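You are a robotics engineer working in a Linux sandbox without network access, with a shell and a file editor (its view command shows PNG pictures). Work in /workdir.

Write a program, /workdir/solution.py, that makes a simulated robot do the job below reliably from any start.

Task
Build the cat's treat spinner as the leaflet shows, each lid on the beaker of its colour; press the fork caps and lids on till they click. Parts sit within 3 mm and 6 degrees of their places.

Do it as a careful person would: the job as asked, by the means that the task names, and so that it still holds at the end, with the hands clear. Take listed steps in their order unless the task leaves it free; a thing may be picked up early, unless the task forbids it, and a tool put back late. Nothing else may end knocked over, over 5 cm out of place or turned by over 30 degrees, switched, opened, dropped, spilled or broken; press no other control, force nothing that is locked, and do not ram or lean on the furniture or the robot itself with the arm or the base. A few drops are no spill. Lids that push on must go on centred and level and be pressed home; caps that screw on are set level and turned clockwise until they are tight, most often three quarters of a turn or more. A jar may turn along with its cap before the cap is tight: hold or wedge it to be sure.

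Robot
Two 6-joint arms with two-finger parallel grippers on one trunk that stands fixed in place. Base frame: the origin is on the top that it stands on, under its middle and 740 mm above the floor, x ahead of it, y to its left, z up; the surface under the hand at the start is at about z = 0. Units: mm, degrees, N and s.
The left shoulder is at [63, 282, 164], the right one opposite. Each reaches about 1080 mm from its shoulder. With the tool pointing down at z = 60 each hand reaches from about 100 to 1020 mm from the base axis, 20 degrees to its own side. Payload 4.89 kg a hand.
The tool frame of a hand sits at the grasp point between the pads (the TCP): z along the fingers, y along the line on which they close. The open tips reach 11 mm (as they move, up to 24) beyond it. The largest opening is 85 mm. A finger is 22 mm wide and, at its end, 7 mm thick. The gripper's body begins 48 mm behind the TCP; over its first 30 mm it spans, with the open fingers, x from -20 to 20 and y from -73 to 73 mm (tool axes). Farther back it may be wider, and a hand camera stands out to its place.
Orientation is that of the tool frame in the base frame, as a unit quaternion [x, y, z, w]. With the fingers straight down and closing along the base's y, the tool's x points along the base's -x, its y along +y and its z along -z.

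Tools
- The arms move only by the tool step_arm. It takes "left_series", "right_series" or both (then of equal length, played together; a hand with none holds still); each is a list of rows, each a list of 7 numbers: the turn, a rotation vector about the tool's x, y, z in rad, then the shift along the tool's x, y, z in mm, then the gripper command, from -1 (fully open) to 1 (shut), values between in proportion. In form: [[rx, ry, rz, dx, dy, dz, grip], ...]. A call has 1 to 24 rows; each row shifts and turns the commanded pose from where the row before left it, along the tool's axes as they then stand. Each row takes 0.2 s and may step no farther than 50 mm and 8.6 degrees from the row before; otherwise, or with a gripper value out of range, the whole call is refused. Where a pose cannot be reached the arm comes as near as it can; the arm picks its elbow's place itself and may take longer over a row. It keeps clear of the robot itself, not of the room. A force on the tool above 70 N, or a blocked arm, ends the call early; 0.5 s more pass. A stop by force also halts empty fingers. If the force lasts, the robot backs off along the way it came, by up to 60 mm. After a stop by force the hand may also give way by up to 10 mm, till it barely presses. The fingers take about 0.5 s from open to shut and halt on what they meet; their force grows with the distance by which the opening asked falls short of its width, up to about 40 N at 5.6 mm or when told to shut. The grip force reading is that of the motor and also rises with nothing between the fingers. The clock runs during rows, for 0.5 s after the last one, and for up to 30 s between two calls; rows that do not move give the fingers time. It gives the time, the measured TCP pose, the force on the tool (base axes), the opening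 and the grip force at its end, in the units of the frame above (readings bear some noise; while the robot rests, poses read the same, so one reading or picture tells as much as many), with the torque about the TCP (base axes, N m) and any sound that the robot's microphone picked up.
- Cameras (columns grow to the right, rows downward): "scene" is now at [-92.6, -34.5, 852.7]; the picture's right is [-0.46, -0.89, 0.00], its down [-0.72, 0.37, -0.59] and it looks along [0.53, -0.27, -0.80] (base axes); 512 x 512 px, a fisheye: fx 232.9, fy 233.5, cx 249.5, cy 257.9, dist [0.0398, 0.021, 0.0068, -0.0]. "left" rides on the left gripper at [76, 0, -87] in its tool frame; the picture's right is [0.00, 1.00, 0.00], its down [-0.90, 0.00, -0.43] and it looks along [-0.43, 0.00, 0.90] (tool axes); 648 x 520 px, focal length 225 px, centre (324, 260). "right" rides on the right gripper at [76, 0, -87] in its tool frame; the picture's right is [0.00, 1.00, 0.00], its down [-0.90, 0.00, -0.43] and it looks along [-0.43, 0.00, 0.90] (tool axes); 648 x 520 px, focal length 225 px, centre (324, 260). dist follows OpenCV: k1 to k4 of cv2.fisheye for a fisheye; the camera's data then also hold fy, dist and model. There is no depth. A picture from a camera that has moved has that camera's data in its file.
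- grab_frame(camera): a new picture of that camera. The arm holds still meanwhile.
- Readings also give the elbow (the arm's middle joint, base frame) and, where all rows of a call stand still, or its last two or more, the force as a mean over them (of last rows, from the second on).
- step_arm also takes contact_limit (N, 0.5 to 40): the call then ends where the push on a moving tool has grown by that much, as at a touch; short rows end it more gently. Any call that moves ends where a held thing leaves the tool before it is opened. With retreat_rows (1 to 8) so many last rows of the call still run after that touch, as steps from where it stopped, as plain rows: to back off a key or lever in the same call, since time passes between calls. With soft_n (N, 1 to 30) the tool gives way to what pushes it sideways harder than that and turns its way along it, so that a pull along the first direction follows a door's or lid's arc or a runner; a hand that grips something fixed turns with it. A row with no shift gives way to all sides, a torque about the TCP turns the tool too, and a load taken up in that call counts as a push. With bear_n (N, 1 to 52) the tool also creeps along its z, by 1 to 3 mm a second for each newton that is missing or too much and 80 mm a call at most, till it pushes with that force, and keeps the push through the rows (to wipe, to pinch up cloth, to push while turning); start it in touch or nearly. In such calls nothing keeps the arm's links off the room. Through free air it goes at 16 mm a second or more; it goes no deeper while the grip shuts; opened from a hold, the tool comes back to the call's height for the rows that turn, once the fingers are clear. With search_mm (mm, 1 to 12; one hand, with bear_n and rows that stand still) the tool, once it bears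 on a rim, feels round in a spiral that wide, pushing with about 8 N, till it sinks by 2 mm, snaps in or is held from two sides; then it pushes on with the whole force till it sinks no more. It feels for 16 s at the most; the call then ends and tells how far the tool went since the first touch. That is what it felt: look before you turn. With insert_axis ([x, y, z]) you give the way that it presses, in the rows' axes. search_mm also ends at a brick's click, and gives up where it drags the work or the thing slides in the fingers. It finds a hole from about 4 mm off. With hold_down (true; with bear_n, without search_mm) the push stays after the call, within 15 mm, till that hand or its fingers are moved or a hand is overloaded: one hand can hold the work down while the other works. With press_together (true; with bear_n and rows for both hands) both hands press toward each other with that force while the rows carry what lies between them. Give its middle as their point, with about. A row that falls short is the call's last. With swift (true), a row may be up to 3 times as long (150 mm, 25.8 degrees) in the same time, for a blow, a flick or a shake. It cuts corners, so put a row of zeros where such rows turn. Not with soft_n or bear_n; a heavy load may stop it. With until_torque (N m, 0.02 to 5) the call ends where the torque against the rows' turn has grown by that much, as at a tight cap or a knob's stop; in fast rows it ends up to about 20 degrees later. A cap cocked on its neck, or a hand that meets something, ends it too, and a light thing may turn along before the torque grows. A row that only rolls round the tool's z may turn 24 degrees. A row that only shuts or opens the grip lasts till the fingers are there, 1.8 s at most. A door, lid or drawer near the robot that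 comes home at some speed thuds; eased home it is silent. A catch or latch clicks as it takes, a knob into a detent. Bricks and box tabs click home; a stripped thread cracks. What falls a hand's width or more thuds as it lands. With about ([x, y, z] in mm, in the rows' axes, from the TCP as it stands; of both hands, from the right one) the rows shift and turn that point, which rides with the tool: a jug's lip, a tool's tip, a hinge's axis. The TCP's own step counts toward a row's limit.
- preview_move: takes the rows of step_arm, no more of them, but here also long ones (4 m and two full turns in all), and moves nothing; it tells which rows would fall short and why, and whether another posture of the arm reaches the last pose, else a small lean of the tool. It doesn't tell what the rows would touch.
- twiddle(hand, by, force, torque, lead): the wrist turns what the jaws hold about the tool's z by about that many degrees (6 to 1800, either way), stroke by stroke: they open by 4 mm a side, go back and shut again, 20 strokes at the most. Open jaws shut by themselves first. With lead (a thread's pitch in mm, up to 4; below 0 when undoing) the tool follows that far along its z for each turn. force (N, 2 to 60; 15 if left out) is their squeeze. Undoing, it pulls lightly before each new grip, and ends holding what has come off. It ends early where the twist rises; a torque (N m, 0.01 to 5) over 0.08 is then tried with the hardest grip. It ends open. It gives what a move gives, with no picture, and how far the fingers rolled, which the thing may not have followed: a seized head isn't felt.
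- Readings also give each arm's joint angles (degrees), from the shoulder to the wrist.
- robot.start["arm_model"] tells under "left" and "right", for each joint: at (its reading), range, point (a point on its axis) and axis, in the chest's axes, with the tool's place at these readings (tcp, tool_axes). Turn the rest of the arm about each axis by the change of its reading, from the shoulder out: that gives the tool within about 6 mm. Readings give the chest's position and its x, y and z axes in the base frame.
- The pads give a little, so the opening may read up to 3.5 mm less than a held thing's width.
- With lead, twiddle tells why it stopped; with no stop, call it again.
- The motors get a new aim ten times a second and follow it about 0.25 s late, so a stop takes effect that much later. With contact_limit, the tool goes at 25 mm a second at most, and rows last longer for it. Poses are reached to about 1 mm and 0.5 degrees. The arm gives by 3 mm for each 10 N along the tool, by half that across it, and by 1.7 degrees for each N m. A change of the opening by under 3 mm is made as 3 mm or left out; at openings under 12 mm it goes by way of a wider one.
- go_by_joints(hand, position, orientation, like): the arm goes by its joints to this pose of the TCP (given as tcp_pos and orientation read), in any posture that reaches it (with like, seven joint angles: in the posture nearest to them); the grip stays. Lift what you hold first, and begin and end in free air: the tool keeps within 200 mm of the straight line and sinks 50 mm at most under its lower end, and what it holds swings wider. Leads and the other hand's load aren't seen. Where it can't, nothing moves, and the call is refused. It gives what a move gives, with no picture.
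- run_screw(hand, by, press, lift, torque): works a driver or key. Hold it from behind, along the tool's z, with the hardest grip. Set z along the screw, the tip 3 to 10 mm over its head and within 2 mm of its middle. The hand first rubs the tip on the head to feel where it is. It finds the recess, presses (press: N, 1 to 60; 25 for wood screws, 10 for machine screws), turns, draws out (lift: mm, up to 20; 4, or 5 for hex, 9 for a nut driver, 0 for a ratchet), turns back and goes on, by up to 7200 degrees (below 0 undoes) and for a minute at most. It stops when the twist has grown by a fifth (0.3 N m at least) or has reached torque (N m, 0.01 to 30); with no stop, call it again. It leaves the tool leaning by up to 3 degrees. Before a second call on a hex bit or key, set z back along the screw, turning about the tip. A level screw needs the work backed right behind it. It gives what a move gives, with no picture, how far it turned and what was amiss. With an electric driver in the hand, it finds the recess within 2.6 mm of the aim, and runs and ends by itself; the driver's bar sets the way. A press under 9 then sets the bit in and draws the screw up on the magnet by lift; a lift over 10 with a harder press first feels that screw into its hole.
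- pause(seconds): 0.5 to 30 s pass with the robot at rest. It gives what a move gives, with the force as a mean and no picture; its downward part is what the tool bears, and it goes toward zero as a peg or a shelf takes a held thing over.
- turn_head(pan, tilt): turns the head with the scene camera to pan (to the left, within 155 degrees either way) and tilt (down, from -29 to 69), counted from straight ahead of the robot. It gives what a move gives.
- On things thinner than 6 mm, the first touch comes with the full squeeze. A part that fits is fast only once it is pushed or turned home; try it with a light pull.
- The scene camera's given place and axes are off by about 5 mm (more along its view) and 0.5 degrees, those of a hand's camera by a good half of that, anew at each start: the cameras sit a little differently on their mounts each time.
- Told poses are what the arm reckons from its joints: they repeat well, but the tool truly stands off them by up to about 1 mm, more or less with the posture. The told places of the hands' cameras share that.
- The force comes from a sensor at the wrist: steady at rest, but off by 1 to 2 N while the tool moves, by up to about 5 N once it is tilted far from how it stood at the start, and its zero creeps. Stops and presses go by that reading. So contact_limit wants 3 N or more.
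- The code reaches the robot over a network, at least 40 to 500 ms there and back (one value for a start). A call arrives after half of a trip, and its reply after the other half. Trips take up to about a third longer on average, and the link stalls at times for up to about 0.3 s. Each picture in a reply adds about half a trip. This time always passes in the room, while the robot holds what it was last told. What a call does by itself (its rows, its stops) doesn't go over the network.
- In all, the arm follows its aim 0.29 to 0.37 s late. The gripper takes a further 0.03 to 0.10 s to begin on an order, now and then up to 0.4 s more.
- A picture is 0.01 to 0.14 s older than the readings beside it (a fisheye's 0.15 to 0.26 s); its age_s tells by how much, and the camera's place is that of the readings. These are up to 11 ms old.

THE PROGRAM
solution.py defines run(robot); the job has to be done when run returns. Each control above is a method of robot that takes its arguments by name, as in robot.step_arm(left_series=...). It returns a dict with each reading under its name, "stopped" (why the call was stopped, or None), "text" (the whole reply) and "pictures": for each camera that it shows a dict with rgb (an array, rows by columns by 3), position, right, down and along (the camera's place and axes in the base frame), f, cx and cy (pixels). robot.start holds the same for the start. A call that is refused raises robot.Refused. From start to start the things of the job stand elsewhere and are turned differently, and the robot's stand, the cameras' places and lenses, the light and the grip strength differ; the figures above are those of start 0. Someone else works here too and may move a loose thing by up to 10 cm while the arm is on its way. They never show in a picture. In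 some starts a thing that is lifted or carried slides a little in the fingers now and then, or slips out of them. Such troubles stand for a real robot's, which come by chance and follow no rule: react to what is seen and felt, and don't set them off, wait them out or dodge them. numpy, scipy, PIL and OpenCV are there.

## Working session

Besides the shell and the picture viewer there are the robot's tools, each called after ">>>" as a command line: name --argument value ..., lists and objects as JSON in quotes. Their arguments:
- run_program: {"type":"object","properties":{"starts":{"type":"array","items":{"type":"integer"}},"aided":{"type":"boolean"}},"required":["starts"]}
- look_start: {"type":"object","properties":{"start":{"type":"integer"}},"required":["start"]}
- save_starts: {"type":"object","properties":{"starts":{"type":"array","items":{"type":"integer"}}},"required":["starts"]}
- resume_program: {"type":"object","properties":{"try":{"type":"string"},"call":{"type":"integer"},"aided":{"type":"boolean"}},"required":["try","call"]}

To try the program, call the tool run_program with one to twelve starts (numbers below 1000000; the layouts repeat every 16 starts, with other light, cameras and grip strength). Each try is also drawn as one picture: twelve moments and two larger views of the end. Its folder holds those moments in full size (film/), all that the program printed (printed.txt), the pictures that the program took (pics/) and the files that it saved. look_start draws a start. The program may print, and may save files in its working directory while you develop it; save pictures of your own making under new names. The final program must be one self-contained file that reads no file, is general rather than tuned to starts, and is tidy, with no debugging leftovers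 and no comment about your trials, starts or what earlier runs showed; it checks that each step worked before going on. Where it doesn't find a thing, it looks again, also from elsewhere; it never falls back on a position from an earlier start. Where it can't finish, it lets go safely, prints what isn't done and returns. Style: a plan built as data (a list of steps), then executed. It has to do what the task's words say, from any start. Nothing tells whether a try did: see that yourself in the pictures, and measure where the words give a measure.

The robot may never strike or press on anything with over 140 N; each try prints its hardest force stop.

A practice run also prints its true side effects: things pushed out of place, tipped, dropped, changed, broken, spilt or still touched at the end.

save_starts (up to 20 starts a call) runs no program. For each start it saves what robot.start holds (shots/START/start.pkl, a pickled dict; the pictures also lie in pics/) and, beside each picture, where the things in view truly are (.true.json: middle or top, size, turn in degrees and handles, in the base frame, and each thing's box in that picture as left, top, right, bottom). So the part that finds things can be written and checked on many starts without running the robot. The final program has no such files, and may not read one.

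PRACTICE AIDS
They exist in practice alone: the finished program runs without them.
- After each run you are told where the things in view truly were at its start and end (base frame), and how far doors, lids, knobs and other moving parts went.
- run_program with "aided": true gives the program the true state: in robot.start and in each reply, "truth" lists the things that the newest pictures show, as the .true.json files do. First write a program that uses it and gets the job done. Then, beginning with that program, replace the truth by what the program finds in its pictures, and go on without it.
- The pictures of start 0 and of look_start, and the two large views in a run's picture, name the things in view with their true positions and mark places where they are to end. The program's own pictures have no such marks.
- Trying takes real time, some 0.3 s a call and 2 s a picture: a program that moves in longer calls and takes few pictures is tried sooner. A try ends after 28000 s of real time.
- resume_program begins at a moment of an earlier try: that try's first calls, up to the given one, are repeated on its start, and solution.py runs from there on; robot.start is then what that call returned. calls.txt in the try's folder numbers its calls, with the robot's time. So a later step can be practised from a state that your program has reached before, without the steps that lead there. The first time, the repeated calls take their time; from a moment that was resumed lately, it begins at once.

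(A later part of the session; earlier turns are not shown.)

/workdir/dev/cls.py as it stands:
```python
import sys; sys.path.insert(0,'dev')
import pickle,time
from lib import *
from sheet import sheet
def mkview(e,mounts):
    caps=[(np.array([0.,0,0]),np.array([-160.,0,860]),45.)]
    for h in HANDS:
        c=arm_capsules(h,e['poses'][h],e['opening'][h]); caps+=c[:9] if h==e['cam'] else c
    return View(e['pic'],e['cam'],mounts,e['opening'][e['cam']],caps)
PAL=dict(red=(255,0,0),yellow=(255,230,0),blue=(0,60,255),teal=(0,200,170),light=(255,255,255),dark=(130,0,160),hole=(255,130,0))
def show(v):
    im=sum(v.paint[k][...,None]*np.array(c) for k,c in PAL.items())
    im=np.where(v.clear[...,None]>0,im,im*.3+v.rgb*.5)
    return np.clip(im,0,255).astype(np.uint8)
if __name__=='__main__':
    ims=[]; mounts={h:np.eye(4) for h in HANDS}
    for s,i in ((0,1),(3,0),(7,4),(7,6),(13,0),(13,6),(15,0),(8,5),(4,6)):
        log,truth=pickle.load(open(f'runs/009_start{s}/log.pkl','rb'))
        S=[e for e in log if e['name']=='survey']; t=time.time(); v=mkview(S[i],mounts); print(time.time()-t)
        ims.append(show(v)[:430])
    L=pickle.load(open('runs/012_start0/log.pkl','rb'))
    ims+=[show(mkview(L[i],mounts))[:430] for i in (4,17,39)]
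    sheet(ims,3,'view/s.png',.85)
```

```bash
cd /workdir; cat dev/src/60* dev/src/80*; cat dev/x_log.py dev/rl.py
```

```text
# ---------------------------------------------------------------- choosing grasps and places

Hold = namedtuple("Hold", "point yaw width cost seats")
Grasp = namedtuple("Grasp", "pose width cost seats")
Move = namedtuple("Move", "cost hand thing grasp width park goal")
Put = namedtuple("Put", "cost goal park")

# Where the pads may take each kind of part; with some holds it can only be set down elsewhere.
HOLDS = dict(
    trough=[Hold((x, 0, 17), 0, 50, abs(x) / 25, True) for x in range(-80, 81, 20)],
    upright=[Hold((0, 0, z), yaw, width, abs(z - 100) / 40 + yaw / 90, z == 100)
             for z in (100, 56, 14) for yaw, width in ((0, 30), (90, 18))],
    beaker=[Hold((0, 0, z), yaw, 50, (70 - z) / 40 + (yaw > 0), (z, yaw) == (70, 0))
            for z, step in ((70, 30), (28, 15)) for yaw in range(0, 180, step)],
    cap=[Hold((0, 0, 10), 0, 36.8, 0, True), Hold((0, 0, 10), 90, 24, 1, False)],
    lid=[Hold((0, 0, 10), 0, 56.8, 0, True)])
LOWEST_TIPS = dict(trough=11.0, upright=3.0, beaker=3.0, cap=3.5, lid=3.5)
BITE, PLAY, MOST_TILT, MOST_SEATING_TILT = 12.0, 14.0, 62.0, 45.0
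FAR_LOOKS, NEAR_LOOK, LIFT, HOVER = (130.0, 75.0), 45.0, 14.0, 55.0
SWITCH_COST, FAILURE_COST = 0.4, 4.0
# Where an idle hand may wait: the arm's turn toward the middle, the hand's reach and its height.
PARKS = [(0, 360, 400), (-25, 360, 400), (-50, 360, 400), (25, 360, 400), (0, 230, 580)]
HOME = PARKS[0]


def raised(tool, width, floor):
    """The tool pose, raised where that is needed to keep the finger tips above a floor."""
    corners = [(x, y, tip_reach(width)) for x in (-PAD_HALF, PAD_HALF) for y in (-width / 2 - 7, width / 2 + 7)]
    return shift(z=max(floor - apply(tool, corners)[:, 2].min(), 0)) @ tool


def grasps_of(kind):
    """Tool poses in the part's frame, the handiest first."""
    grasps = []
    for hold, tilt in itertools.product(HOLDS[kind], range(-165, 181, 15)):
        tool = tool_pose(*hold.point, hold.yaw, tilt) @ shift(z=BITE - tip_reach(hold.width))
        if abs(tilt) <= MOST_TILT:
            tool = raised(tool, hold.width, LOWEST_TIPS[kind])
        cost = hold.cost + (abs(tilt) / 15) ** 1.3 * (1.3 if tilt > 0 else 0.9)
        grasps.append(Grasp(tool, hold.width, cost, hold.seats and abs(tilt) <= MOST_SEATING_TILT))
    return sorted(grasps, key=lambda grasp: grasp.cost)


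def spins_of(thing):
    """The turns about its axis that leave a part as it was."""
    return [turn("z", yaw) for yaw in range(0, 360, 15 if thing.kind == "lid" else 180)]


def steep(tool):
    """Whether the fingers point down well enough and close nearly level."""
    return angle_between(tool[:3, 2], -UP) <= MOST_TILT and abs(tool[2, 1]) < 0.2


def park_pose(hand, park):
    pan, reach, height = park
    x, y, z = apply(flat(*SHOULDER[:2], pan), (reach, WRIST_SIDEWAYS, height)) * MIRROR[hand]
    return tool_pose(x, y, z, pan * MIRROR[hand][1])


class Planner:
    """Picks the hand, the grasp and the other arm's place for each move of a part."""

    def __init__(self, world):
        self.world, self.failures, self.busy = world, [], None
        self.parked = {hand: HOME for hand in HANDS}

    def space(self, hand, opening, other_pose, skip=(), load=None):
        other = arm_capsules(OTHER[hand], other_pose, FULL_OPENING)
        capsules = MAST + [(a, b, radius + ARM_MARGIN) for a, b, radius in other]
        return Space(hand, opening, self.world.blocks(*skip), capsules, load)

    def parks(self, hand):
        """The places where an idle arm can wait, and can get to from home; its present one first."""
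        space = Space(hand, FULL_OPENING, self.world.blocks(), MAST)
        return [park for park in sorted(PARKS, key=lambda park: park != self.parked[hand]) if park == HOME
                or space.room([park_pose(hand, p) for p in np.linspace(HOME, park, 9)[1:]]).min() >= AMPLE_ROOM]

    def roomiest(self, hand, opening, ways, skip=()):
        """Of some ways, each a list of tool poses: the best one's cost, its index and the other
        arm's place."""
        ways, best = np.array(ways), (np.inf, None, None)
        rolls = np.nan_to_num(np.abs(joints_for(hand, ways[:, 0])[:, 5]))
        handicaps = 0.2 * rolls + [self._failed(hand, way[0]) for way in ways]
        alone = Space(hand, opening, self.world.blocks(*skip), MAST).room(ways[:, 0]) >= LEAST_ROOM
        for order, park in enumerate(self.parks(OTHER[hand]) if alone.any() else []):
            hopeful = np.flatnonzero(alone & (handicaps + SWITCH_COST * bool(order) < best[0] - 0.5))
            if not len(hopeful):
                break
            space = self.space(hand, opening, park_pose(OTHER[hand], park), skip)
            room = space.room(ways[hopeful].reshape(-1, 4, 4)).reshape(len(hopeful), -1).min(1)
            costs = np.where(room < LEAST_ROOM, np.inf, np.maximum(AMPLE_ROOM - room, 0))
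            costs += handicaps[hopeful] + SWITCH_COST * bool(order)
            if costs.min() < best[0]:
                best = (costs.min(), hopeful[costs.argmin()], park)
        return best

    def _failed(self, hand, tool):
        gaps = [np.abs(untwist(inverse(pose) @ tool)) for h, pose in self.failures if h == hand]
        return FAILURE_COST * sum(gap[:3].max() < 12 and gap[3:].max() < 12 for gap in gaps)

    def pick(self, hand, thing, grasp):
        """The best way to take a thing with this grasp, as a move without a goal; or None."""
        tools = [thing.pose @ spin @ grasp.pose for spin in spins_of(thing)]
        tools = [raised(tool, grasp.width, 3.0) for tool in tools if steep(tool)]
        for extra, far in enumerate(FAR_LOOKS if tools else ()):
            ways = [[tool, shift(z=LIFT) @ tool] + [tool @ shift(z=-back) for back in np.linspace(20, far, 4)]
                    for tool in tools]
            cost, index, park = self.roomiest(hand, grasp.width + PLAY, ways)
            if index is not None:
                cost += 3 * extra + SWITCH_COST * (hand != self.busy)
                return Move(cost, hand, thing, inverse(thing.pose) @ tools[index], grasp.width, park, None)
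        return None

    def put(self, move, goals):
        """The best of these poses for the part, given how it is held; its cost is infinite if the
        hand cannot bring it to any."""
        goals = [goal for goal in goals if steep(goal @ move.grasp)]
        if not goals:
            return Put(np.inf, None, None)
        tools = [goal @ move.grasp for goal in goals]
        ways = [[shift(z=rise) @ tool for rise in (0, 25, HOVER + 20)] + [tool @ shift(z=-60)] for tool in tools]
        cost, index, park = self.roomiest(move.hand, move.width + PLAY, ways, skip=[move.thing])
        return Put(cost, None if index is None else goals[index], park)

    def seats(self, thing, grasp, seat):
        """The poses in which a part so held fills its seat."""
        goals = [self.world.base.pose @ seat @ spin for spin in spins_of(thing)]
        if thing.kind == "lid":
            goals = [goal for goal in goals if abs((goal @ grasp)[:3, 1] @ self.world.base.pose[:3, 0]) < 0.13]
        return goals

    def direct(self, thing, seat, ceiling=np.inf):
        """The best move that takes a thing straight to its seat; or None."""
        best = None
        for grasp, hand in itertools.product(grasps_of(thing.kind), HANDS):
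            move = grasp.seats and grasp.cost < ceiling and self.pick(hand, thing, grasp)
            if move and grasp.cost + move.cost < ceiling:
                cost = grasp.cost + move.cost + self.put(move, self.seats(thing, move.grasp, seat)).cost
                if cost < ceiling:
                    best, ceiling = move._replace(cost=cost), cost
        return best

    def free_spots(self, thing):
        """Places on the table that are well clear of all else, the handiest first."""
        low, high = self.world.bounds()
        spots = np.array([(x, y, 10) for x in np.arange(low[0] + 90, high[0] - 90, 30)
                          for y in np.arange(low[1] + 90, high[1] - 90, 30)])
        gap = np.min([block_distance(spots, b) for b in self.world.blocks(thing)], axis=0)
        gap -= np.linalg.norm(thing.shape.corners[:, :2], axis=1).max()
        reach = np.sort([np.linalg.norm((spots - SHOULDER * MIRROR[hand])[:, :2], axis=1) for hand in HANDS], 0)
        cost = (ramp(gap, 75, 25) * 3 + ramp(reach[0], 360, 230) * 3 + ramp(reach[1], 650, 900) * 2
                + ramp(np.linalg.norm(spots[:, :2], axis=1), 300, 150) * 3
                + np.linalg.norm(spots - thing.middle, axis=1) / 300)
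        chosen = []
        for spot in spots[gap > 25][np.argsort(cost[gap > 25])]:
            if len(chosen) < 8 and all(np.linalg.norm(spot - other) > 70 for other in chosen):
                chosen.append(spot)
        return chosen

    def rests_at(self, thing, grasp, spot):
        """The poses in which a part so held can be set down at a spot: standing if that can be
        done, else on its side."""
        closing = frame(Rotation.from_rotvec(np.pi / 2 * unit(grasp[:3, 1] * (1, 1, 0))).as_matrix(), 0.0)
        for rest in (np.eye(4), closing, inverse(closing)):
            if steep(rest @ grasp):
                return [thing.shape.resting(turn("z", yaw) @ rest, *spot[:2]) for yaw in range(0, 360, 30)]
        return []

    def relay(self, thing, seat=None):
        """A move that sets a thing down in a free place: standing, and such that it can be taken
        to its seat from there, or else on its side. None if there is none."""
        picks = []
        for grasp, hand in itertools.product(grasps_of(thing.kind), HANDS):
            move = len(picks) < 10 and self.pick(hand, thing, grasp)
            picks += [move._replace(cost=move.cost + grasp.cost)] if move else []
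        picks.sort(key=lambda move: move.cost + 20 * (not steep(move.grasp)))
        return next(filter(None, (self.set_down(move, seat) for move in picks)), None)

    def set_down(self, move, seat=None):
        """The move with a free place on the table as its goal; or None."""
        for spot in self.free_spots(move.thing):
            goals = self.rests_at(move.thing, move.grasp, spot)
            for _ in range(2):
                goal = self.put(move, goals).goal
                if goal is None:
                    break
                if seat is None or tilt_of(goal) > 1 or self._leads_on(move.thing, goal, seat):
                    return move._replace(goal=goal)
                goals = [other for other in goals if abs(other[:3, 0] @ goal[:3, 0]) < 0.8]
        return None

    def _leads_on(self, thing, pose, seat):
        before, thing.pose = thing.pose, pose
        move = self.direct(thing, seat)
        thing.pose = before
        return move is not None

    def viewpoints(self, hand, place, load=None, skip=()):
        """Tool poses from which a hand's camera sees a place from near by and from several sides."""
        tools = np.array([tool_pose(*place[:2], 30, yaw, pitch) @ shift(aside, 0, -back)
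                          for yaw in range(0, 360, 30)
                          for pitch, aside, back in ((0, 60, 190), (-25, 0, 220), (20, 0, 220))])
        space = self.space(hand, FULL_OPENING, park_pose(OTHER[hand], self.parked[OTHER[hand]]), skip, load)
        tools = tools[space.room(tools) >= AMPLE_ROOM]
        sides = unit(apply(tools, CAMERA_MOUNT[:3, 3]) - place)[:, :2]
        chosen, gaps = [], np.linalg.norm(sides, axis=1)
        while len(chosen) < 4 and (gaps > 0.25).any():
            chosen.append(gaps.argmax())
            gaps = np.minimum(gaps + (len(chosen) == 1), np.linalg.norm(sides - sides[chosen[-1]], axis=1))
        return sorted(tools[chosen], key=lambda tool: joints_for(hand, [tool])[0, 5])
# ---------------------------------------------------------------- the plan

Step = namedtuple("Step", "part seat entry push clicks host")
BEAKERS_X = (SOCKETS_X[1:] + SOCKETS_X[:-1]) / 2

# In the leaflet's order: each part's seat on the base, how far above it the part begins to enter,
# how hard it is pushed home (N), whether it clicks, and the kind of part that takes it.
PLAN = (
    [Step("trough", shift(0, RECESS_Y, 20), 7, 6, False, None)]
    + [Step("upright", shift(x, SOCKETS_Y, 9), 18, 14, False, None) for x in SOCKETS_X]
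    + [Step(f"{colour} beaker", shift(x, SOCKETS_Y, 51), 19, 6, False, "upright")
       for colour, x in zip(COLOURS, BEAKERS_X)]
    + [Step("cap", shift(x, SOCKETS_Y, 116.5), 5.5, 24, True, "upright") for x in SOCKETS_X]
    + [Step(f"{colour} lid", shift(x, SOCKETS_Y, 123), 8, 24, True, "beaker")
       for colour, x in zip(COLOURS, BEAKERS_X)])


def run(robot):
    builder, steps = Builder(robot), list(PLAN)
    try:
        builder.survey()
        while steps:
            builder.build_in(steps[0])
            steps.pop(0)
    except (Trouble, robot.Refused) as trouble:
        print(f"Stopped: {trouble}. Not built in: {', '.join(step.part for step in steps)}.")
    builder.finish()
import pickle,time,copy,traceback
_B=Builder; _run=run; LOG=[]; TXT=[]; T0=time.time()
NAME={'spinner base':'base','treat trough':'trough','fork cap':'cap'}
def say(*a): TXT.append(' '.join(str(x) for x in a))
def r1(x): return np.round(np.asarray(x,float),1).tolist()
_print=print
def print(*a): say('!!',*a); _print(*a)
class Spy:
    def __init__(s,robot): s.r=robot; s.start=robot.start; s.Refused=robot.Refused; s.n=0; s.last=robot.start
    def __getattr__(s,name):
        f=getattr(s.r,name)
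        def g(**k):
            r=f(**k); s.n+=1
            if name!='preview_move': s.last=r
            if name=='step_arm' and (r['stopped'] or r.get('heard') or 'out of reach' in r['text']):
                h='left' if 'left_series' in k else 'right'
                say('    call',s.n,{a:b for a,b in k.items() if 'series' not in a},'stop:',str(r['stopped'])[:110],'heard',r.get('heard'),'F',r[h+'_force'],'w',r[h+'_grip_width'], r['text'][:300] if 'out of reach' in r['text'] else '')
            if name=='preview_move' and 'fall short' in r['text']: say('    preview',r['text'][:300])
            return r
        return g
def terr(t,truth):
    if t.pose is None or not truth: return None
    C=[x for x in truth if NAME.get(x['name'],x['name'])==t.name]
    if not C: return None
    c=min(C,key=lambda x:np.linalg.norm(t.middle-x['centre']))
    return r1(t.middle-c['centre']),0 if t.kind=='lid' else round((yaw_of(t.pose)-c['yaw']+90)%180-90,1),round(tilt_of(t.pose),1),c['tilt']
class Builder(_B):
    tag=''
    def __init__(s,robot): _B.__init__(s,robot); s.spy=robot; global BB; BB=s
    def state(s):
        W=s.world; h=s.held
        return dict(poses=[None if t.pose is None else t.pose.copy() for t in W.things],seats=[t.seat for t in W.things],mounts=dict(W.mounts),far=W.far,left=W.left,held=h and (h.hand,W.things.index(h.thing),h.grasp,h.width),pans=dict(s.planner.parked),opening=dict(s.rig.opening))
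    def look(s,hand):
        st=s.state(); pic=[]; f=s.rig.picture
        s.rig.picture=lambda h:(pic.append(f(h)),pic[0])[1]
        try: v=_B.look(s,hand)
        finally:
            del s.rig.picture
            p=dict(pic[0]); p['rgb']=cv2.imencode('.png',p['rgb'])[1]
            LOG.append(dict(cam=hand,name=s.tag,call=s.spy.n,pic=p,poses={h:s.rig.pose(h) for h in HANDS},opening={h:s.rig.width(h) for h in HANDS},truth=s.spy.last.get('truth'),state=st))
        s.truth=s.spy.last.get('truth'); return v
    def fit_load(s,view):
        g=s.held.grasp; _B.fit_load(s,view); t=s.held.thing
        say('   load',len(LOG),r1(untwist(g@inverse(s.held.grasp))),'ev %.2f/%d'%evidence([view],[t],s.world.known()),terr(t,s.spy.last.get('truth')) or '')
    def survey(s):
        s.tag='survey'; _B.survey(s); T=[x for e in LOG for x in e['truth'] or []]
        say('survey',len(LOG),'t=%d'%(time.time()-T0),s.world.far,s.world.left,{h:r1(untwist(m)) for h,m in s.world.mounts.items()},'lost',[t.name for t in s.world.lost()])
        if T: say('  ',[(t.name,terr(t,T)) for t in s.world.known() if terr(t,T) and np.abs(terr(t,T)[0]).max()>1.5])
    def examine(s,place):
        s.tag='examine'; say(' examine',r1(place),'pic',len(LOG),'call',s.spy.n); return _B.examine(s,place)
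    def build_in(s,step):
        say('STEP',step.part,'call',s.spy.n,'pic',len(LOG),'t=%d'%(time.time()-T0)); STATES[s.spy.n]=s.state(); _B.build_in(s,step)
    def take(s,m):
        s.tag='take'; tool=m.thing.pose@m.grasp; p=m.thing.middle
        say(' take',m.thing.name,r1(p),m.hand,'cost %.1f'%m.cost,'tilt %d/%d'%(angle_between(tool[:3,2],-UP),angle_between(m.grasp[:3,2],-UP)),'park',m.park,'relay '+str(r1(m.goal[:3,3])) if m.goal is not None else '')
        _B.take(s,m); say('   took: moved',r1((m.thing.middle-p)[:2]),'w',s.rig.width(m.hand))
    def aim(s,views,step,spin):
        p=s.world.base.pose; g=_B.aim(s,views,step,spin); b=s.world.base
        say('   aim base',r1(untwist(inverse(p)@b.pose)),'ev %.2f/%d'%evidence(views[-1:],s.world.group(b),s.world.known()),'host',r1((g-b.pose@step.seat)[:2,3]),terr(b,s.truth) or ''); return g
    def insert(s,step,search): s.tag='insert'; return _B.insert(s,step,search)
    def lower(s,goal,depth,force):
        z=_B.lower(s,goal,depth,force); say('   lower',force,'->',r1((s.held.thing.pose-goal)[:3,3]),'clicks',s.rig.clicks); return z
    def release(s):
        s.tag='after'; t=s.held.thing; v=_B.release(s); say('   released',terr(t,s.truth) or ''); return v
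    def press(s,h,t): say('   PRESS'); return _B.press(s,h,t)
STATES={}
_fit=fit
def fit(views,bodies,scene,*a,**k):
    p=bodies[0].things[0].pose if bodies else None; r=_fit(views,bodies,scene,*a,**k)
    if bodies and bodies[0].slack is IN_SEAT:
        t=bodies[0].things[0]; say('   sits',t.name,r1(untwist(inverse(p)@t.pose)),'ev %.2f/%d'%evidence(views,[t],scene))
    return r
def run(robot):
    try: _run(Spy(robot))
    except Exception: print(traceback.format_exc()[-900:])
    finally:
        say('END t=%d'%(time.time()-T0),'calls',BB.spy.n,'pics',len(LOG),'simtime',BB.rig.reply['time'])
        open('trace.txt','w').write('\n'.join(TXT)+'\n'); pickle.dump((LOG,STATES),open('log.pkl','wb'))
"""read traced runs"""
from viz import *
import glob
def load(run):
    LOG,ST=pickle.load(open(glob.glob(f'/workdir/runs/{run}*/log.pkl')[0],'rb')); return LOG
def ortho(p): return None if p is None else frame(Rotation.from_matrix(p[:3,:3]).as_matrix(),p[:3,3])
def restore(e):
    st=e['state']; W=World(); W.mounts.update(st['mounts']); W.far,W.left=st['far'],st['left']; W.measured=W.far<1500
    for t,p,s in zip(W.things,st['poses'],st['seats']): t.pose,t.seat=ortho(p),s
    return W
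def view(e,W):
    p=dict(e['pic']); p['rgb']=cv2.imdecode(p['rgb'],1)
    caps=MAST+[c for h in HANDS for c in arm_capsules(h,ortho(e['poses'][h]),e['opening'][h])[:9 if h==e['cam'] else None]]
    v=View(p,e['cam'],W.mounts,e['opening'][e['cam']],caps)
    if W.measured: v.keep_to_table(*W.bounds())
    return v
def both(e):
    W=restore(e); v=view(e,W); h=e['state']['held']; held=None
    if h and h[0]==e['cam']: held=W.things[h[1]]; held.pose=ortho(v.tool@inverse(h[2]))
    return W,v,held
def tpose(t,truth):
    C=[x for x in truth if NAME.get(x['name'],x['name'])==t.name]; c=min(C,key=lambda x:np.linalg.norm(t.middle-x['centre'])); return c
def rgb(e): return cv2.imdecode(e['pic']['rgb'],1)
```

```bash
cd /workdir; cat dev/src/70*; cat dev/viz.py dev/sheet.py
```

```text
# ---------------------------------------------------------------- doing the job

# Survey poses of the left hand as x, y, z, yaw and pitch; the right hand's are mirrored.
HIGH_VIEWS = [(480, 286, 330, 0, -10), (300, 286, 330, 0, -25), (280, 60, 330, 0, -20), (480, 20, 330, 0, -10)]
ROLLED_VIEWS = [(290, 70, 250, 75, 0), (290, 40, 250, -90, 0), (250, 20, 250, -165, 0)]
MORE_VIEWS = [(330, 470, 330, 0, -25), (560, 430, 330, 0, -10), (60, 130, 330, -60, -10), (-20, 150, 330, -90, 10)]
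IN_HAND = np.array([0.7, 0.1, 6, 0.1, 2, 0.1])
SLIDING, SIDEWAYS = np.array([0, 0, 10, 0, 0, 0.0]), np.array([0.7, 0.7, 0, 0, 0, 0])
MOST_MOVES = 10


class Builder:
    """Finds the parts, and brings each to its seat."""

    def __init__(self, robot):
        self.rig, self.world = Rig(robot), World()
        self.planner, self.held = Planner(self.world), None

    # ------------------------------------------------------------ moving

    def load(self, hand):
        """What the hand carries, as balls in the tool frame, and the things that they stand for."""
        if not self.held or self.held.hand != hand:
            return None, []
        points = apply(inverse(self.held.grasp), self.held.thing.shape.outline())
        return np.c_[points, np.ones(len(points))], [self.held.thing]

    def space(self, hand):
        load, skip = self.load(hand)
        opening = self.held.width if skip else self.rig.opening[hand]
        return self.planner.space(hand, opening, self.rig.pose(OTHER[hand]), skip, load)

    def feel(self, hand, way, **options):
        """Move through some poses, minding the load; True if nothing stopped the hand."""
        arrived = self.rig.follow(hand, way, **options)
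        if self.held and self.held.hand == hand:
            self.mind_load()
        return arrived

    def mind_load(self):
        hand, thing = self.held.hand, self.held.thing
        thing.pose = self.rig.pose(hand) @ inverse(self.held.grasp)
        if self.rig.width(hand) < self.held.width - 6 or "left the tool" in str(self.rig.reply["stopped"]):
            self.held = None
            self.world.lose(thing)
            raise Trouble(f"the {thing.name} is not in the fingers")

    def move(self, hand, way, **options):
        if not self.feel(hand, way, **options):
            raise Trouble(f"the {hand} arm did not get to {way[-1][:3, 3].round()}")

    def travel(self, hand, goal):
        """Up, across and down to a pose."""
        space = self.space(hand)
        up, down = space.way_up(self.rig.asked[hand]), space.way_up(goal)[::-1]
        across = space.route(up[-1], down[0])
        if across is None:
            raise Trouble(f"the {hand} arm has no way to {goal[:3, 3].round()}")
        for leg in (up[1:], across, down[1:]):
            if leg:
                self.move(hand, leg)

    def park(self, hand, park=HOME):
        goal = park_pose(hand, park)
        if np.abs(untwist(inverse(goal) @ self.rig.pose(hand))).max() > 5:
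            self.travel(hand, goal)
        self.planner.parked[hand] = park

    def make_way(self, hand, park):
        """Park the other arm there; the hand first draws back if it is in the way."""
        self.planner.busy = hand
        try:
            self.park(OTHER[hand], park)
        except Trouble:
            self.park(hand)
            self.park(OTHER[hand], park)

    # ------------------------------------------------------------ looking

    def look(self, hand):
        """A picture from the hand's camera, which also tells how its load now sits in the fingers."""
        picture = self.rig.picture(hand)
        capsules = MAST + [capsule for h in HANDS for capsule in
                           arm_capsules(h, self.rig.pose(h), self.rig.width(h))[:9 if h == hand else None]]
        view = View(picture, hand, self.world.mounts, self.rig.width(hand), capsules)
        self.rig.correct(hand, view.tool)
        if self.held and self.held.hand == hand:
            self.mind_load()
            self.fit_load(view)
            view.clear = view.clear_of([self.held.thing])
        if self.world.measured:
            view.keep_to_table(*self.world.bounds())
        return view

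    def fit_load(self, view):
        thing = self.held.thing
        up, closing = thing.pose[:3, 2], view.tool[:3, 1]
        across = unit(np.cross(closing, up))
        pads = frame(np.c_[across, np.cross(up, across), up],
                     apply(view.tool, (0, 0, tip_reach(self.held.width) - BITE / 2)))
        slack = IN_HAND + (0, 0, 0, 0, 0, 2 * (thing.kind == "beaker"))
        fit([view], [Body([thing], pads, SLIDING)], self.world.known(), (14, 7))
        fit([view], [Body([thing], pads, slack)], self.world.known(), (5, 3, 2))
        self.held = self.held._replace(grasp=inverse(thing.pose) @ view.tool)

    def tour(self, rows):
        """Pictures from those of some survey poses that each hand can take."""
        views = []
        for hand in HANDS:
            self.make_way(hand, HOME)
            self.rig.opening[hand] = self.rig.opening[hand] if self.load(hand)[1] else FULL_OPENING
            side = -MIRROR[hand][1]
            for x, y, z, yaw, pitch in rows:
                pose = tool_pose(x, side * y, z, side * yaw, pitch)
                if self.space(hand).room([pose])[0] >= LEAST_ROOM:
                    self.travel(hand, pose)
                    views.append(self.look(hand))
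        return views

    def survey(self):
        """Find the table and the things, and learn how the cameras sit on the hands."""
        for hand in HANDS:
            self.move(hand, [shift(z=400 - self.rig.pose(hand)[2, 3]) @ self.rig.pose(hand)])
        views = self.tour(HIGH_VIEWS)
        self.world.measure_table(views)
        self.world.search(views, passes=[(SURE, False)])
        views += self.tour(ROLLED_VIEWS)
        self.world.calibrate(views)
        self.world.search(views)
        if self.world.lost():
            views += self.tour(MORE_VIEWS)
            self.world.search(views)
        self.world.calibrate(views)
        for thing in self.world.known():
            if tilt_of(thing.pose) > 1:
                self.world.lose(thing)

    def examine(self, place):
        """Pictures of a place from near by and from several sides."""
        hands = [self.held.hand] if self.held else HANDS
        options = [(self.planner.viewpoints(hand, place, *self.load(hand)), hand) for hand in hands]
        poses, hand = max(options, key=lambda option: (len(option[0]), option[1] == self.planner.busy))
        self.make_way(hand, self.planner.parked[OTHER[hand]])
        self.rig.opening[hand] = self.rig.opening[hand] if self.held else FULL_OPENING
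        views = []
        for pose in poses:
            self.travel(hand, pose)
            views.append(self.look(hand))
        return views

    def find(self, needed):
        """Look for what is lost: near where it was, then, if it is needed now, all over the table."""
        for thing in self.world.lost():
            if thing.pose is None and thing.near is not None:
                place, views = thing.near, self.examine(thing.near)
                self.notice(*views)
                self.world.search(views, place, 220)
                thing.near = None
        if self.world.base.pose is None or not any(t.name == needed for t in self.world.loose()):
            views = self.tour(HIGH_VIEWS + MORE_VIEWS)
            self.notice(*views)
            self.world.search(views)
        if self.world.base.pose is None or not any(t.name == needed for t in self.world.loose()):
            raise Trouble(f"the base or the {needed} is not to be found")

    def notice(self, *views):
        """Count as lost what these pictures no longer show in its place; True if there is any."""
        gone = self.world.missed(views, *([self.held.thing] if self.held else []))
        for thing in gone:
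            self.world.lose(thing)
        return bool(gone)

    # ------------------------------------------------------------ taking and putting

    def choose(self, step):
        """The next move toward this step: its part to the seat, or else something to a free place."""
        things, best = [t for t in self.world.loose() if t.name == step.part], None
        free = [thing for thing in things if not self.world.leaning_on(thing)]
        for thing in free:
            best = self.planner.direct(thing, step.seat, best.cost if best else np.inf) or best
        relays = itertools.chain((self.planner.relay(thing, step.seat) for thing in free),
                                 (self.planner.relay(other) for thing in things
                                  for other in self.world.leaning_on(thing)))
        best = best or next(filter(None, relays), None)
        if not best:
            raise Trouble(f"no grasp fits the {step.part}")
        return best

    def take(self, move):
        hand, thing = move.hand, move.thing
        self.planner.failures.append((hand, thing.pose @ move.grasp))
        self.make_way(hand, move.park)
        self.rig.opening[hand] = move.width + PLAY
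        looks = [thing.pose @ move.grasp @ shift(z=-back) for back in FAR_LOOKS]
        self.travel(hand, looks[int(self.space(hand).room(looks)[0] < LEAST_ROOM)])
        for back in (NEAR_LOOK, 25):
            view = self.look(hand)
            if not self.world.track([view], thing):
                self.world.lose(thing)
            if thing.pose is None or self.notice(view):
                raise Trouble(f"things are not as they were round the {thing.name}")
            tool = thing.pose @ move.grasp
            way = [tool @ shift(z=-gap) for gap in (0, 20, 45)]
            if self.space(hand).room(way).min() < 0.5 or back == NEAR_LOOK and not self.rig.reachable(hand, tool):
                raise Trouble(f"there is no room to take the {thing.name} so")
            self.move(hand, [tool @ shift(z=-back)], pace=25)
        if not self.feel(hand, [tool], pace=5, contact_limit=8):
            self.move(hand, [tool @ shift(z=-60)])
            self.world.lose(thing)
            raise Trouble(f"the fingers met something at the {thing.name}")
        if abs(self.rig.grip(hand, 0) - move.width) > 4:
            self.rig.grip(hand, move.width + PLAY)
            self.move(hand, [tool @ shift(z=-60)])
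            self.world.lose(thing)
            raise Trouble(f"the fingers did not close on the {thing.name} as they should")
        self.planner.failures.pop()
        self.held = move
        self.move(hand, [shift(z=LIFT) @ tool], pace=7)

    def bring(self, goals, height):
        """Carry the load to a height over the best of these poses, and return that pose."""
        put = self.planner.put(self.held, goals)
        if put.goal is None:
            raise Trouble(f"the {self.held.thing.name} cannot be brought there as it is held")
        self.planner.failures.append((self.held.hand, put.goal @ self.held.grasp))
        self.make_way(self.held.hand, put.park)
        self.travel(self.held.hand, shift(z=height) @ put.goal @ self.held.grasp)
        if not self.rig.reachable(self.held.hand, put.goal @ self.held.grasp):
            raise Trouble(f"the place for the {self.held.thing.name} is out of reach")
        self.planner.failures.pop()
        return put.goal

    def lower(self, goal, depth, force):
        """Lower the load toward a pose, at most so far past it, till it meets this force. Returns
        how far above the pose it ends."""
        hand = self.held.hand
        self.feel(hand, [shift(z=-depth) @ goal @ self.held.grasp], pace=1.6, contact_limit=force)
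        return (self.held.thing.pose - goal)[2, 3]

    def release(self):
        """Let go of the load where it is, draw back, and return a picture of it."""
        hand, tool, width = self.held.hand, self.rig.pose(self.held.hand), self.held.width
        if np.linalg.norm((self.rig.asked[hand] - tool)[:3, 3]) > 2:
            self.rig.follow(hand, [tool], pace=4)
        self.held = None
        self.rig.grip(hand, width + PLAY)
        self.move(hand, [tool @ shift(z=-60)], pace=15)
        return self.look(hand)

    def set_down(self):
        """Put the load down in a free place on the table."""
        move = self.held if self.held.goal is not None else self.planner.set_down(self.held)
        self.held = self.held._replace(goal=None)
        if move is None:
            raise Trouble(f"there is no place to set the {self.held.thing.name} down")
        goal = self.bring([move.goal], HOVER)
        if self.notice(self.look(move.hand)):
            raise Trouble("things have moved round the free place")
        self.move(move.hand, [shift(z=8) @ goal @ self.held.grasp], pace=20)
        self.lower(goal, 8, 4)
        view = self.release()
        move.thing.pose = goal
        if not self.world.track([view], move.thing):
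            self.world.lose(move.thing)

    # ------------------------------------------------------------ building in

    def aim(self, views, step, spin):
        """Where the pictures show the seat, given how the parts that take the new one stand."""
        base = self.world.base
        if not self.world.track(views, base):
            self.world.lose(base)
            raise Trouble("the base is not where it was")
        offsets = []
        for host in self.world.built_in():
            if host.kind == step.host and abs(host.seat[0, 3] - step.seat[0, 3]) < 50:
                fit(views, [Body([host], host.pose, SIDEWAYS)], self.world.known(), (4, 2.5, 2))
                offsets.append((host.pose - base.pose @ host.seat)[:3, 3])
        return shift(*np.mean(offsets or [np.zeros(3)], axis=0)) @ base.pose @ step.seat @ spin

    def insert(self, step, search):
        """Bring the load into its seat and push it home, feeling round for the way in if told to."""
        hand, thing = self.held.hand, self.held.thing
        goal = self.bring(self.planner.seats(thing, self.held.grasp, step.seat), step.entry + HOVER)
        spin, views = inverse(self.world.base.pose @ step.seat) @ goal, []
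        for gap in (7, 3):
            views.append(self.look(hand))
            goal = self.aim(views, step, spin)
            self.move(hand, [shift(z=step.entry + gap) @ goal @ self.held.grasp], pace=15)
        self.rig.clicks = 0
        left = self.lower(goal, 5, 6)
        if left > step.entry - 2 and search:
            way_down = (-UP @ self.rig.pose(hand)[:3, :3]).tolist()
            self.rig.step(hand, [self.rig.asked[hand]] * 3, bear_n=10, search_mm=4, insert_axis=way_down)
            self.feel(hand, [self.rig.pose(hand)])
            left = (thing.pose - goal)[2, 3]
        if left > step.entry - 2 and not self.rig.clicks:
            self.move(hand, [shift(z=step.entry + 15) @ goal @ self.held.grasp], pace=8)
            return False
        if not self.rig.clicks and (step.clicks or left > 1.5 or step.push > 6):
            self.lower(goal, 3 + 0.3 * step.push, step.push)
        view = self.release()
        thing.pose, thing.seat = goal, step.seat
        if step.clicks and not self.rig.clicks:
            view = self.press(hand, thing)
        if not self.world.sits([view], thing):
            thing.seat = None
            raise Trouble(f"the {thing.name} does not sit in its place")
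        return True

    def press(self, hand, thing):
        """Press a part home with the finger tips on its top; returns a picture of it."""
        top = thing.pose @ shift(z=thing.shape.corners[:, 2].max())
        opening = 12.0 if thing.kind == "cap" else 30.0
        tool = self.rig.pose(hand)
        tool = frame(tool[:3, :3], top[:3, 3]) @ shift(z=-tip_reach(opening))
        self.rig.grip(hand, opening)
        self.move(hand, [shift(z=12) @ tool], pace=15)
        for force in (25, 40):
            if not self.rig.clicks:
                self.rig.follow(hand, [shift(z=-4 - 0.3 * force) @ tool], pace=1.6, contact_limit=force)
        self.move(hand, [shift(z=15) @ tool], pace=10)
        self.rig.opening[hand] = FULL_OPENING
        self.move(hand, [tool @ shift(z=-60)], pace=15)
        return self.look(hand)

    def build_in(self, step):
        blocked = 0
        for _ in range(MOST_MOVES):
            try:
                self.find(step.part)
                if not self.held:
                    self.take(self.choose(step))
                if self.held.goal is not None or self.held.thing.name != step.part or blocked > 2:
                    blocked = 0
                    self.set_down()
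                elif self.insert(step, search=blocked > 0):
                    return
                else:
                    blocked += 1
            except Trouble as trouble:
                print(f"{step.part}: {trouble}")
        raise Trouble(f"the {step.part} could not be built in")

    def finish(self):
        """Put down what is still held, and draw both hands clear."""
        try:
            if self.held:
                self.set_down()
            for hand in sorted(HANDS, key=lambda hand: hand != self.planner.busy):
                self.park(hand)
        except Trouble as trouble:
            print(f"While drawing back: {trouble}")
import sys; sys.path.insert(0,'dev')
import pickle,time
from lib import *
from sheet import sheet
from cls import mkview,show
np.set_printoptions(suppress=True,precision=2,linewidth=200)
def overlay(v,things,scene,k=2,box=None,reach=2.5):
    im=cv2.resize(np.clip((v.rgb/255.)**.8*255,0,255).astype(np.uint8),None,fx=k,fy=k,interpolation=cv2.INTER_CUBIC)
    for t in things:
        m=match_edges(v,t,scene,reach)
        for p,mi,w in zip(v.project(m.points),m.misses,m.weights):
            c=(0,255,0) if w>.4 and abs(mi)<.7 else (0,200,255) if w>.4 and abs(mi)<1.5 else (255,0,255)
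            q=(p+.5)*k-.5; cv2.circle(im,(int(q[0]*8),int(q[1]*8)),8,c,-1,cv2.LINE_AA,3)
    return im if box is None else im[box[1]*k:box[3]*k,box[0]*k:box[2]*k]
def around(v,t,scene,r=60,size=400):
    u=v.project(t.middle[None])[0]; x=int(np.clip(u[0]-r,0,648-2*r)); y=int(np.clip(u[1]-r,0,520-2*r))
    return cv2.resize(overlay(v,[t],scene,4,(x,y,x+2*r,y+2*r)),(size,size),interpolation=cv2.INTER_AREA)
NAME={'spinner base':'base','treat trough':'trough','fork cap':'cap'}
def from_truth(truth):
    things=make_things()
    for t in truth:
        n=NAME.get(t['name'],t['name'])
        if t['tilt']>3: continue
        c=[x for x in things if x.name==n and x.pose is None]
        if c: c[0].pose=flat(*t['centre'][:2],t['yaw'],t['foot_top_z'][0])
    return [t for t in things if t.pose is not None]
import sys,pickle,cv2,numpy as np
def sheet(ims,cols,out,scale=1):
    h=max(i.shape[0] for i in ims); w=max(i.shape[1] for i in ims)
    rows=(len(ims)+cols-1)//cols; S=np.zeros((rows*h,cols*w,3),np.uint8)
    for k,i in enumerate(ims): S[k//cols*h:k//cols*h+i.shape[0],k%cols*w:k%cols*w+i.shape[1]]=i
    if scale!=1: S=cv2.resize(S,None,fx=scale,fy=scale,interpolation=cv2.INTER_AREA if scale<1 else cv2.INTER_CUBIC)
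    cv2.imwrite(out,S[:,:,::-1])
if __name__=='__main__':
    log,truth=pickle.load(open(sys.argv[1]+'/log.pkl','rb'))
    sheet([e['pic']['rgb'][:400] for e in log if e['name']=='survey'],2,'view/s.png')
```

```bash
cd /workdir; sed -n 8,51p dev/src/44_find.py; cat dev/t_trough.py; ls runs; cut -c1-200 runs/016_start0/trace.txt | head -60
```

```text
class Votes:
    """How far the views agree that a paint fills each cell of a grid over part of the table."""

    def __init__(self, views, low, high):
        self.views, self.low = views, np.array(low[:2])
        axes = [np.arange(low[k], high[k], CELL) for k in (0, 1)] + [3 + LAYER * np.arange(LAYERS)]
        cells = np.stack(np.meshgrid(*axes, indexing="ij"), -1).transpose(2, 0, 1, 3)
        self.size = cells.shape[:3]
        self.pixels = [view.project(cells.reshape(-1, self.size[2], 3)).astype(np.float32)
                       for view in views]

    def grids(self, paints, hiding):
        """A grid for each paint, from the pixels that none of the hiding things covers."""
        sums = {paint: np.zeros(self.pixels[0].shape[:2], np.float32) for paint in paints}
        counts = 0.0
        for view, pixels in zip(self.views, self.pixels):
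            clear = view.clear_of(hiding).astype(np.float32)
            counts = counts + cv2.remap(clear, pixels, None, cv2.INTER_NEAREST)
            for paint in paints:
                sums[paint] += cv2.remap(view.paint[paint] * clear, pixels, None, cv2.INTER_LINEAR)
        trust = np.minimum(counts / min(len(self.views), 3), 1)
        return {paint: (trust * ramp(total / np.maximum(counts, 1), *AGREEMENT)).reshape(self.size)
                for paint, total in sums.items()}

    def guesses(self, grids, probes, poses):
        """The places where a thing may stand in one of these poses, the best first."""
        pad = int(max(np.abs(apply(np.array(poses), p)[..., :2]).max() for _, p, _ in probes) / CELL) + 2
        grids = {paint: np.pad(grid, ((0, 0), (pad, pad), (pad, pad))) for paint, grid in grids.items()}
        _, rows, columns = self.size
        best, which = np.zeros((rows, columns), np.float32), np.zeros((rows, columns), int)
        for index, pose in enumerate(poses):
            score = np.zeros_like(best)
            for paint, points, weight in probes:
                cells = np.round((apply(pose, points) - (0, 0, 3)) / (CELL, CELL, LAYER)).astype(int)
                cells = cells[cells[:, 2] < LAYERS] + (pad, pad, 0)
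                total = np.zeros_like(best)
                for (i, j, k), count in zip(*np.unique(np.maximum(cells, 0), axis=0, return_counts=True)):
                    total += grids[paint][k, i:i + rows, j:j + columns] * np.float32(count)
                score += total * np.float32(weight / max(len(cells), 1))
            which[score > best] = index
            best = np.maximum(best, score)
        peaks = np.argwhere((best == cv2.dilate(best, np.ones((9, 9)))) & (best > 0.1))
        return [Guess(best[peak], shift(*(self.low + CELL * np.array(peak))) @ poses[which[peak]])
                for peak in sorted(map(tuple, peaks), key=lambda peak: -best[peak])]
from rl import *
import t_close as TC
def rounded(l,w,c):
    return np.array([(-l/2+c,-w/2),(l/2-c,-w/2),(l/2,-w/2+c),(l/2,w/2-c),(l/2-c,w/2),(-l/2+c,w/2),(-l/2,w/2-c),(-l/2,-w/2+c)])
def mk(t,c):
    P=[Prism(rounded(200,50,c) if c else oblong(200,50),0,22,'teal')]
    if t: P+=[Prism(oblong(200-2*t,50-2*t)[::-1],21,22,'white',('top',))]
    return Shape(P,[slab(200,50,0,22)],[np.eye(4)],[0])
L=load('016'); C=[]
for i in (14,20,21,22,23):
    W,v,h=both(L[i]); t=W.things[2]; c=tpose(t,L[i]['truth']); C.append((v,W.known(),t,flat(*c['centre'][:2],c['yaw'],c['centre'][2]-11)))
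for e in TC.L[:6]:
    if e['name']=='pre trough':
        v=mkview(e,TC.mounts); W=TC.world(e); C.append((v,list(W.values()),W['trough'],flat(119,198,-25)))
import lib
for dens in (12,4):
  def _edge(start, span, *faces):
        length = np.linalg.norm(span)
        count = int(np.clip(length / 3 if length < 40 else length / dens, 1, 16))
        return [(start + span * (k + 1) / (count + 1), span / length, *faces) for k in range(count)]
  Prism._edge=staticmethod(_edge)
  for t_,c_ in ((0,0),(0,1.5),(2,1.5),(2.5,1.5),(3,1.5),(3,0),(3.5,1.5)):
    sh=mk(t_,c_); o=[]
    for v,S,t,p in C:
        t.shape=sh; t.pose=p.copy(); fit([v],[loose(t)],S,(9,5,3,2)); o.append('%5.1f,%4.1f(%.2f)'%(*(inverse(p)@t.pose)[:2,3],evidence([v],[t],S)[0]))
    print(dens,t_,c_,*o)
002_start1
003_start0
005_start0
006_start0
007_start0
008_start0
009_start0
009_start1
009_start13
009_start15
009_start2
009_start3
009_start4
009_start5
009_start6
009_start7
009_start8
009_start9
010_start0
011_start0
012_start0
013_start0
014_start0
015_start0
016_start0
survey 14 t=86 782.0 642.0 {'left': [3.8, -0.5, -2.0, 0.1, -0.0, 0.1], 'right': [1.7, 1.2, -4.1, -0.1, 0.3, -0.0]} lost []
   [('leaflet', ([1.1, -2.7, 0.2], np.float64(-0.2), np.float64(0.0), 0)), ('trough', ([-1.6, 1.3, 0.0], np.float64(-0.5), np.float64(0.0), 0))]
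STEP trough call 34 pic 14 t=86
 take trough [117.4, 199.3, 11.0] left cost 1.4 tilt 14/14 park (0, 360, 400) 
!! trough: things are not as they were round the trough
 examine [118.9, 198.3, 11.0] pic 16 call 41
 take trough [39.8, 218.0, 11.0] left cost 2.8 tilt 14/15 park (0, 360, 400) 
   took: moved [-2.1, 0.4] w 50.0
   load 22 [0.7, -0.1, -0.9, -0.0, 0.1, 0.1] ev 0.82/46 ([0.6, -2.3, -0.9], np.float64(0.2), np.float64(0.3), 0)
   aim base [-0.3, 0.5, -0.0, 0.0, 0.1, 0.0] ev 0.97/113 host [0.0, 0.0] ([0.5, -0.0, -0.5], np.float64(0.3), np.float64(0.1), 0)
   load 23 [0.0, 0.0, 0.0, 0.0, 0.2, 0.0] ev 0.79/46 ([0.8, -2.1, -1.0], np.float64(0.2), np.float64(0.5), 0)
   aim base [0.1, -0.1, -0.0, 0.0, 0.0, -0.0] ev 0.91/85 host [0.0, 0.0] ([0.5, -0.1, -0.5], np.float64(0.2), np.float64(0.1), 0)
    call 70 {'contact_limit': 6} stop: stopped in row 7 (left hand): the force on the tool changed by as much as was asked; the commanded pose now li heard None F [-0.3, 1.2, -0.7] w 50.0 
   lower 6 -> [-0.4, 0.7, 4.4] clicks 0
    call 71 {'contact_limit': 6} stop: stopped in row 5 (left hand): the force on the tool changed by as much as was asked; the commanded pose now li heard None F [-0.6, 0.4, 1.5] w 50.0 
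   lower 6 -> [-0.3, 0.0, 2.9] clicks 0
   released ([0.2, -2.2, -1.1], np.float64(0.2), np.float64(0.6), 2)
   sits trough [-0.6, -0.1, 1.7, -0.0, 2.6, -0.0] ev 0.82/54
STEP upright call 74 pic 25 t=160
 take upright [288.4, 281.2, 56.5] left cost 0.3 tilt 0/0 park (0, 360, 400) 
   took: moved [-0.7, 0.2] w 30.0
   load 27 [-0.9, -0.0, 0.3, 0.0, 0.6, 0.0] ev 0.83/62 ([0.7, 0.9, 0.3], np.float64(-0.7), np.float64(0.6), 0)
   aim base [-0.7, 0.0, -0.4, -0.0, -0.1, 0.0] ev 0.91/102 host [0.0, 0.0] ([0.5, 0.4, -0.8], np.float64(0.3), np.float64(0.0), 0)
   load 28 [1.2, -0.0, -0.1, -0.0, -0.7, 0.0] ev 0.85/62 ([0.4, 0.1, 0.3], np.float64(-0.7), np.float64(1.1), 1)
   aim base [0.2, -0.1, 0.1, 0.0, 0.0, 0.0] ev 0.92/122 host [0.0, 0.0] ([0.4, 0.2, -0.8], np.float64(0.3), np.float64(0.1), 0)
    call 93 {'contact_limit': 6} stop: stopped in row 17 (left hand): the force on the tool changed by as much as was asked; the commanded pose now l heard None F [0.4, -0.2, -0.5] w 30.0 
   lower 6 -> [-0.2, -0.5, 0.2] clicks 0
    call 94 {'contact_limit': 14} stop: stopped in row 5 (left hand): the force on the tool changed by as much as was asked; the commanded pose now li heard None F [0.3, -0.3, 0.7] w 30.0 
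   lower 14 -> [-0.4, -0.5, 0.1] clicks 0
   released ([0.3, 0.4, -0.5], np.float64(-0.7), np.float64(0.2), 0)
   sits upright [-0.6, -0.1, -1.0, -0.0, 0.7, 0.6] ev 0.83/73
STEP upright call 97 pic 30 t=200
 take upright [138.1, 38.1, 56.5] left cost 0.3 tilt 0/0 park (0, 360, 400) 
   took: moved [1.2, 0.2] w 30.0
   load 32 [-0.4, 0.0, -0.5, 0.0, 0.1, 0.0] ev 0.86/62 ([0.9, 0.4, 0.4], np.float64(0.1), np.float64(0.1), 0)
   aim base [0.4, -0.2, 0.3, 0.0, 0.0, -0.0] ev 0.84/143 host [0.0, 0.0] ([0.2, -0.3, -0.5], np.float64(0.3), np.float64(0.1), 0)
   load 33 [0.2, 0.1, -0.1, 0.0, -0.1, 0.0] ev 0.79/62 ([0.9, 0.5, -0.5], np.float64(0.1), np.float64(0.2), 0)
   aim base [-0.1, -0.0, -0.0, 0.0, 0.1, -0.0] ev 0.81/173 host [0.0, 0.0] ([0.2, -0.2, -0.5], np.float64(0.3), np.float64(0.2), 0)
    call 115 {'contact_limit': 6} stop: stopped in row 17 (left hand): the force on the tool changed by as much as was asked; the commanded pose now l heard None F [0.3, 0.8, 1.1] w 30.0 
   lower 6 -> [0.0, -0.1, -0.2] clicks 0
    call 116 {'contact_limit': 14} stop: stopped in row 5 (left hand): the force on the tool changed by as much as was asked; the commanded pose now li heard None F [0.3, 0.6, 1.5] w 30.0 
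   lower 14 -> [0.3, -0.1, -0.2] clicks 0
   released ([0.4, 0.1, -0.5], np.float64(0.4), np.float64(0.3), 0)
   sits upright [-0.4, -0.0, -1.1, 0.0, 0.4, 0.1] ev 0.85/76
STEP upright call 119 pic 35 t=236
 take upright [418.1, 67.2, 56.5] left cost 0.4 tilt 0/0 park (0, 360, 400) 
   took: moved [1.0, 0.9] w 30.0
   load 37 [-0.6, -0.0, -0.4, -0.0, 0.2, 0.0] ev 0.87/59 ([0.3, -0.6, -1.2], np.float64(-0.7), np.float64(0.6), 1)
   aim base [0.5, 0.5, 0.0, 0.0, -0.1, 0.1] ev 0.66/152 host [0.0, 0.0] ([0.7, -0.4, -0.5], np.float64(0.4), np.float64(0.1), 0)
   load 38 [-0.1, -0.0, -2.5, -0.0, -0.0, 0.0] ev 0.86/64 ([0.7, 0.4, -0.6], np.float64(0.3), np.float64(0.1), 0)
   aim base [0.0, -0.1, 0.1, 0.1, -0.0, -0.0] ev 0.60/113 host [0.0, 0.0] ([0.6, -0.4, -0.5], np.float64(0.3), np.float64(0.2), 0)
    call 137 {'contact_limit': 6} stop: stopped in row 17 (left hand): the force on the tool changed by as much as was asked; the commanded pose now l heard None F [0.3, 1.0, 0.8] w 30.0 
   lower 6 -> [-0.5, 0.3, -0.6] clicks 0
    call 138 {'contact_limit': 14} stop: stopped in row 5 (left hand): the force on the tool changed by as much as was asked; the commanded pose now li heard None F [0.3, 1.2, 0.6] w 30.0 
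   lower 14 -> [-0.4, 0.0, -0.6] clicks 0
   released ([0.2, 0.2, -0.9], np.float64(0.3), np.float64(0.1), 0)
   sits upright [-0.1, -0.1, -0.4, -0.0, 0.2, -0.1] ev 0.85/76
STEP upright call 141 pic 40 t=275
 take upright [412.8, 353.0, 56.5] left cost 0.8 tilt 0/0 park (0, 360, 400) 
   took: moved [-0.4, -0.2] w 30.0
```

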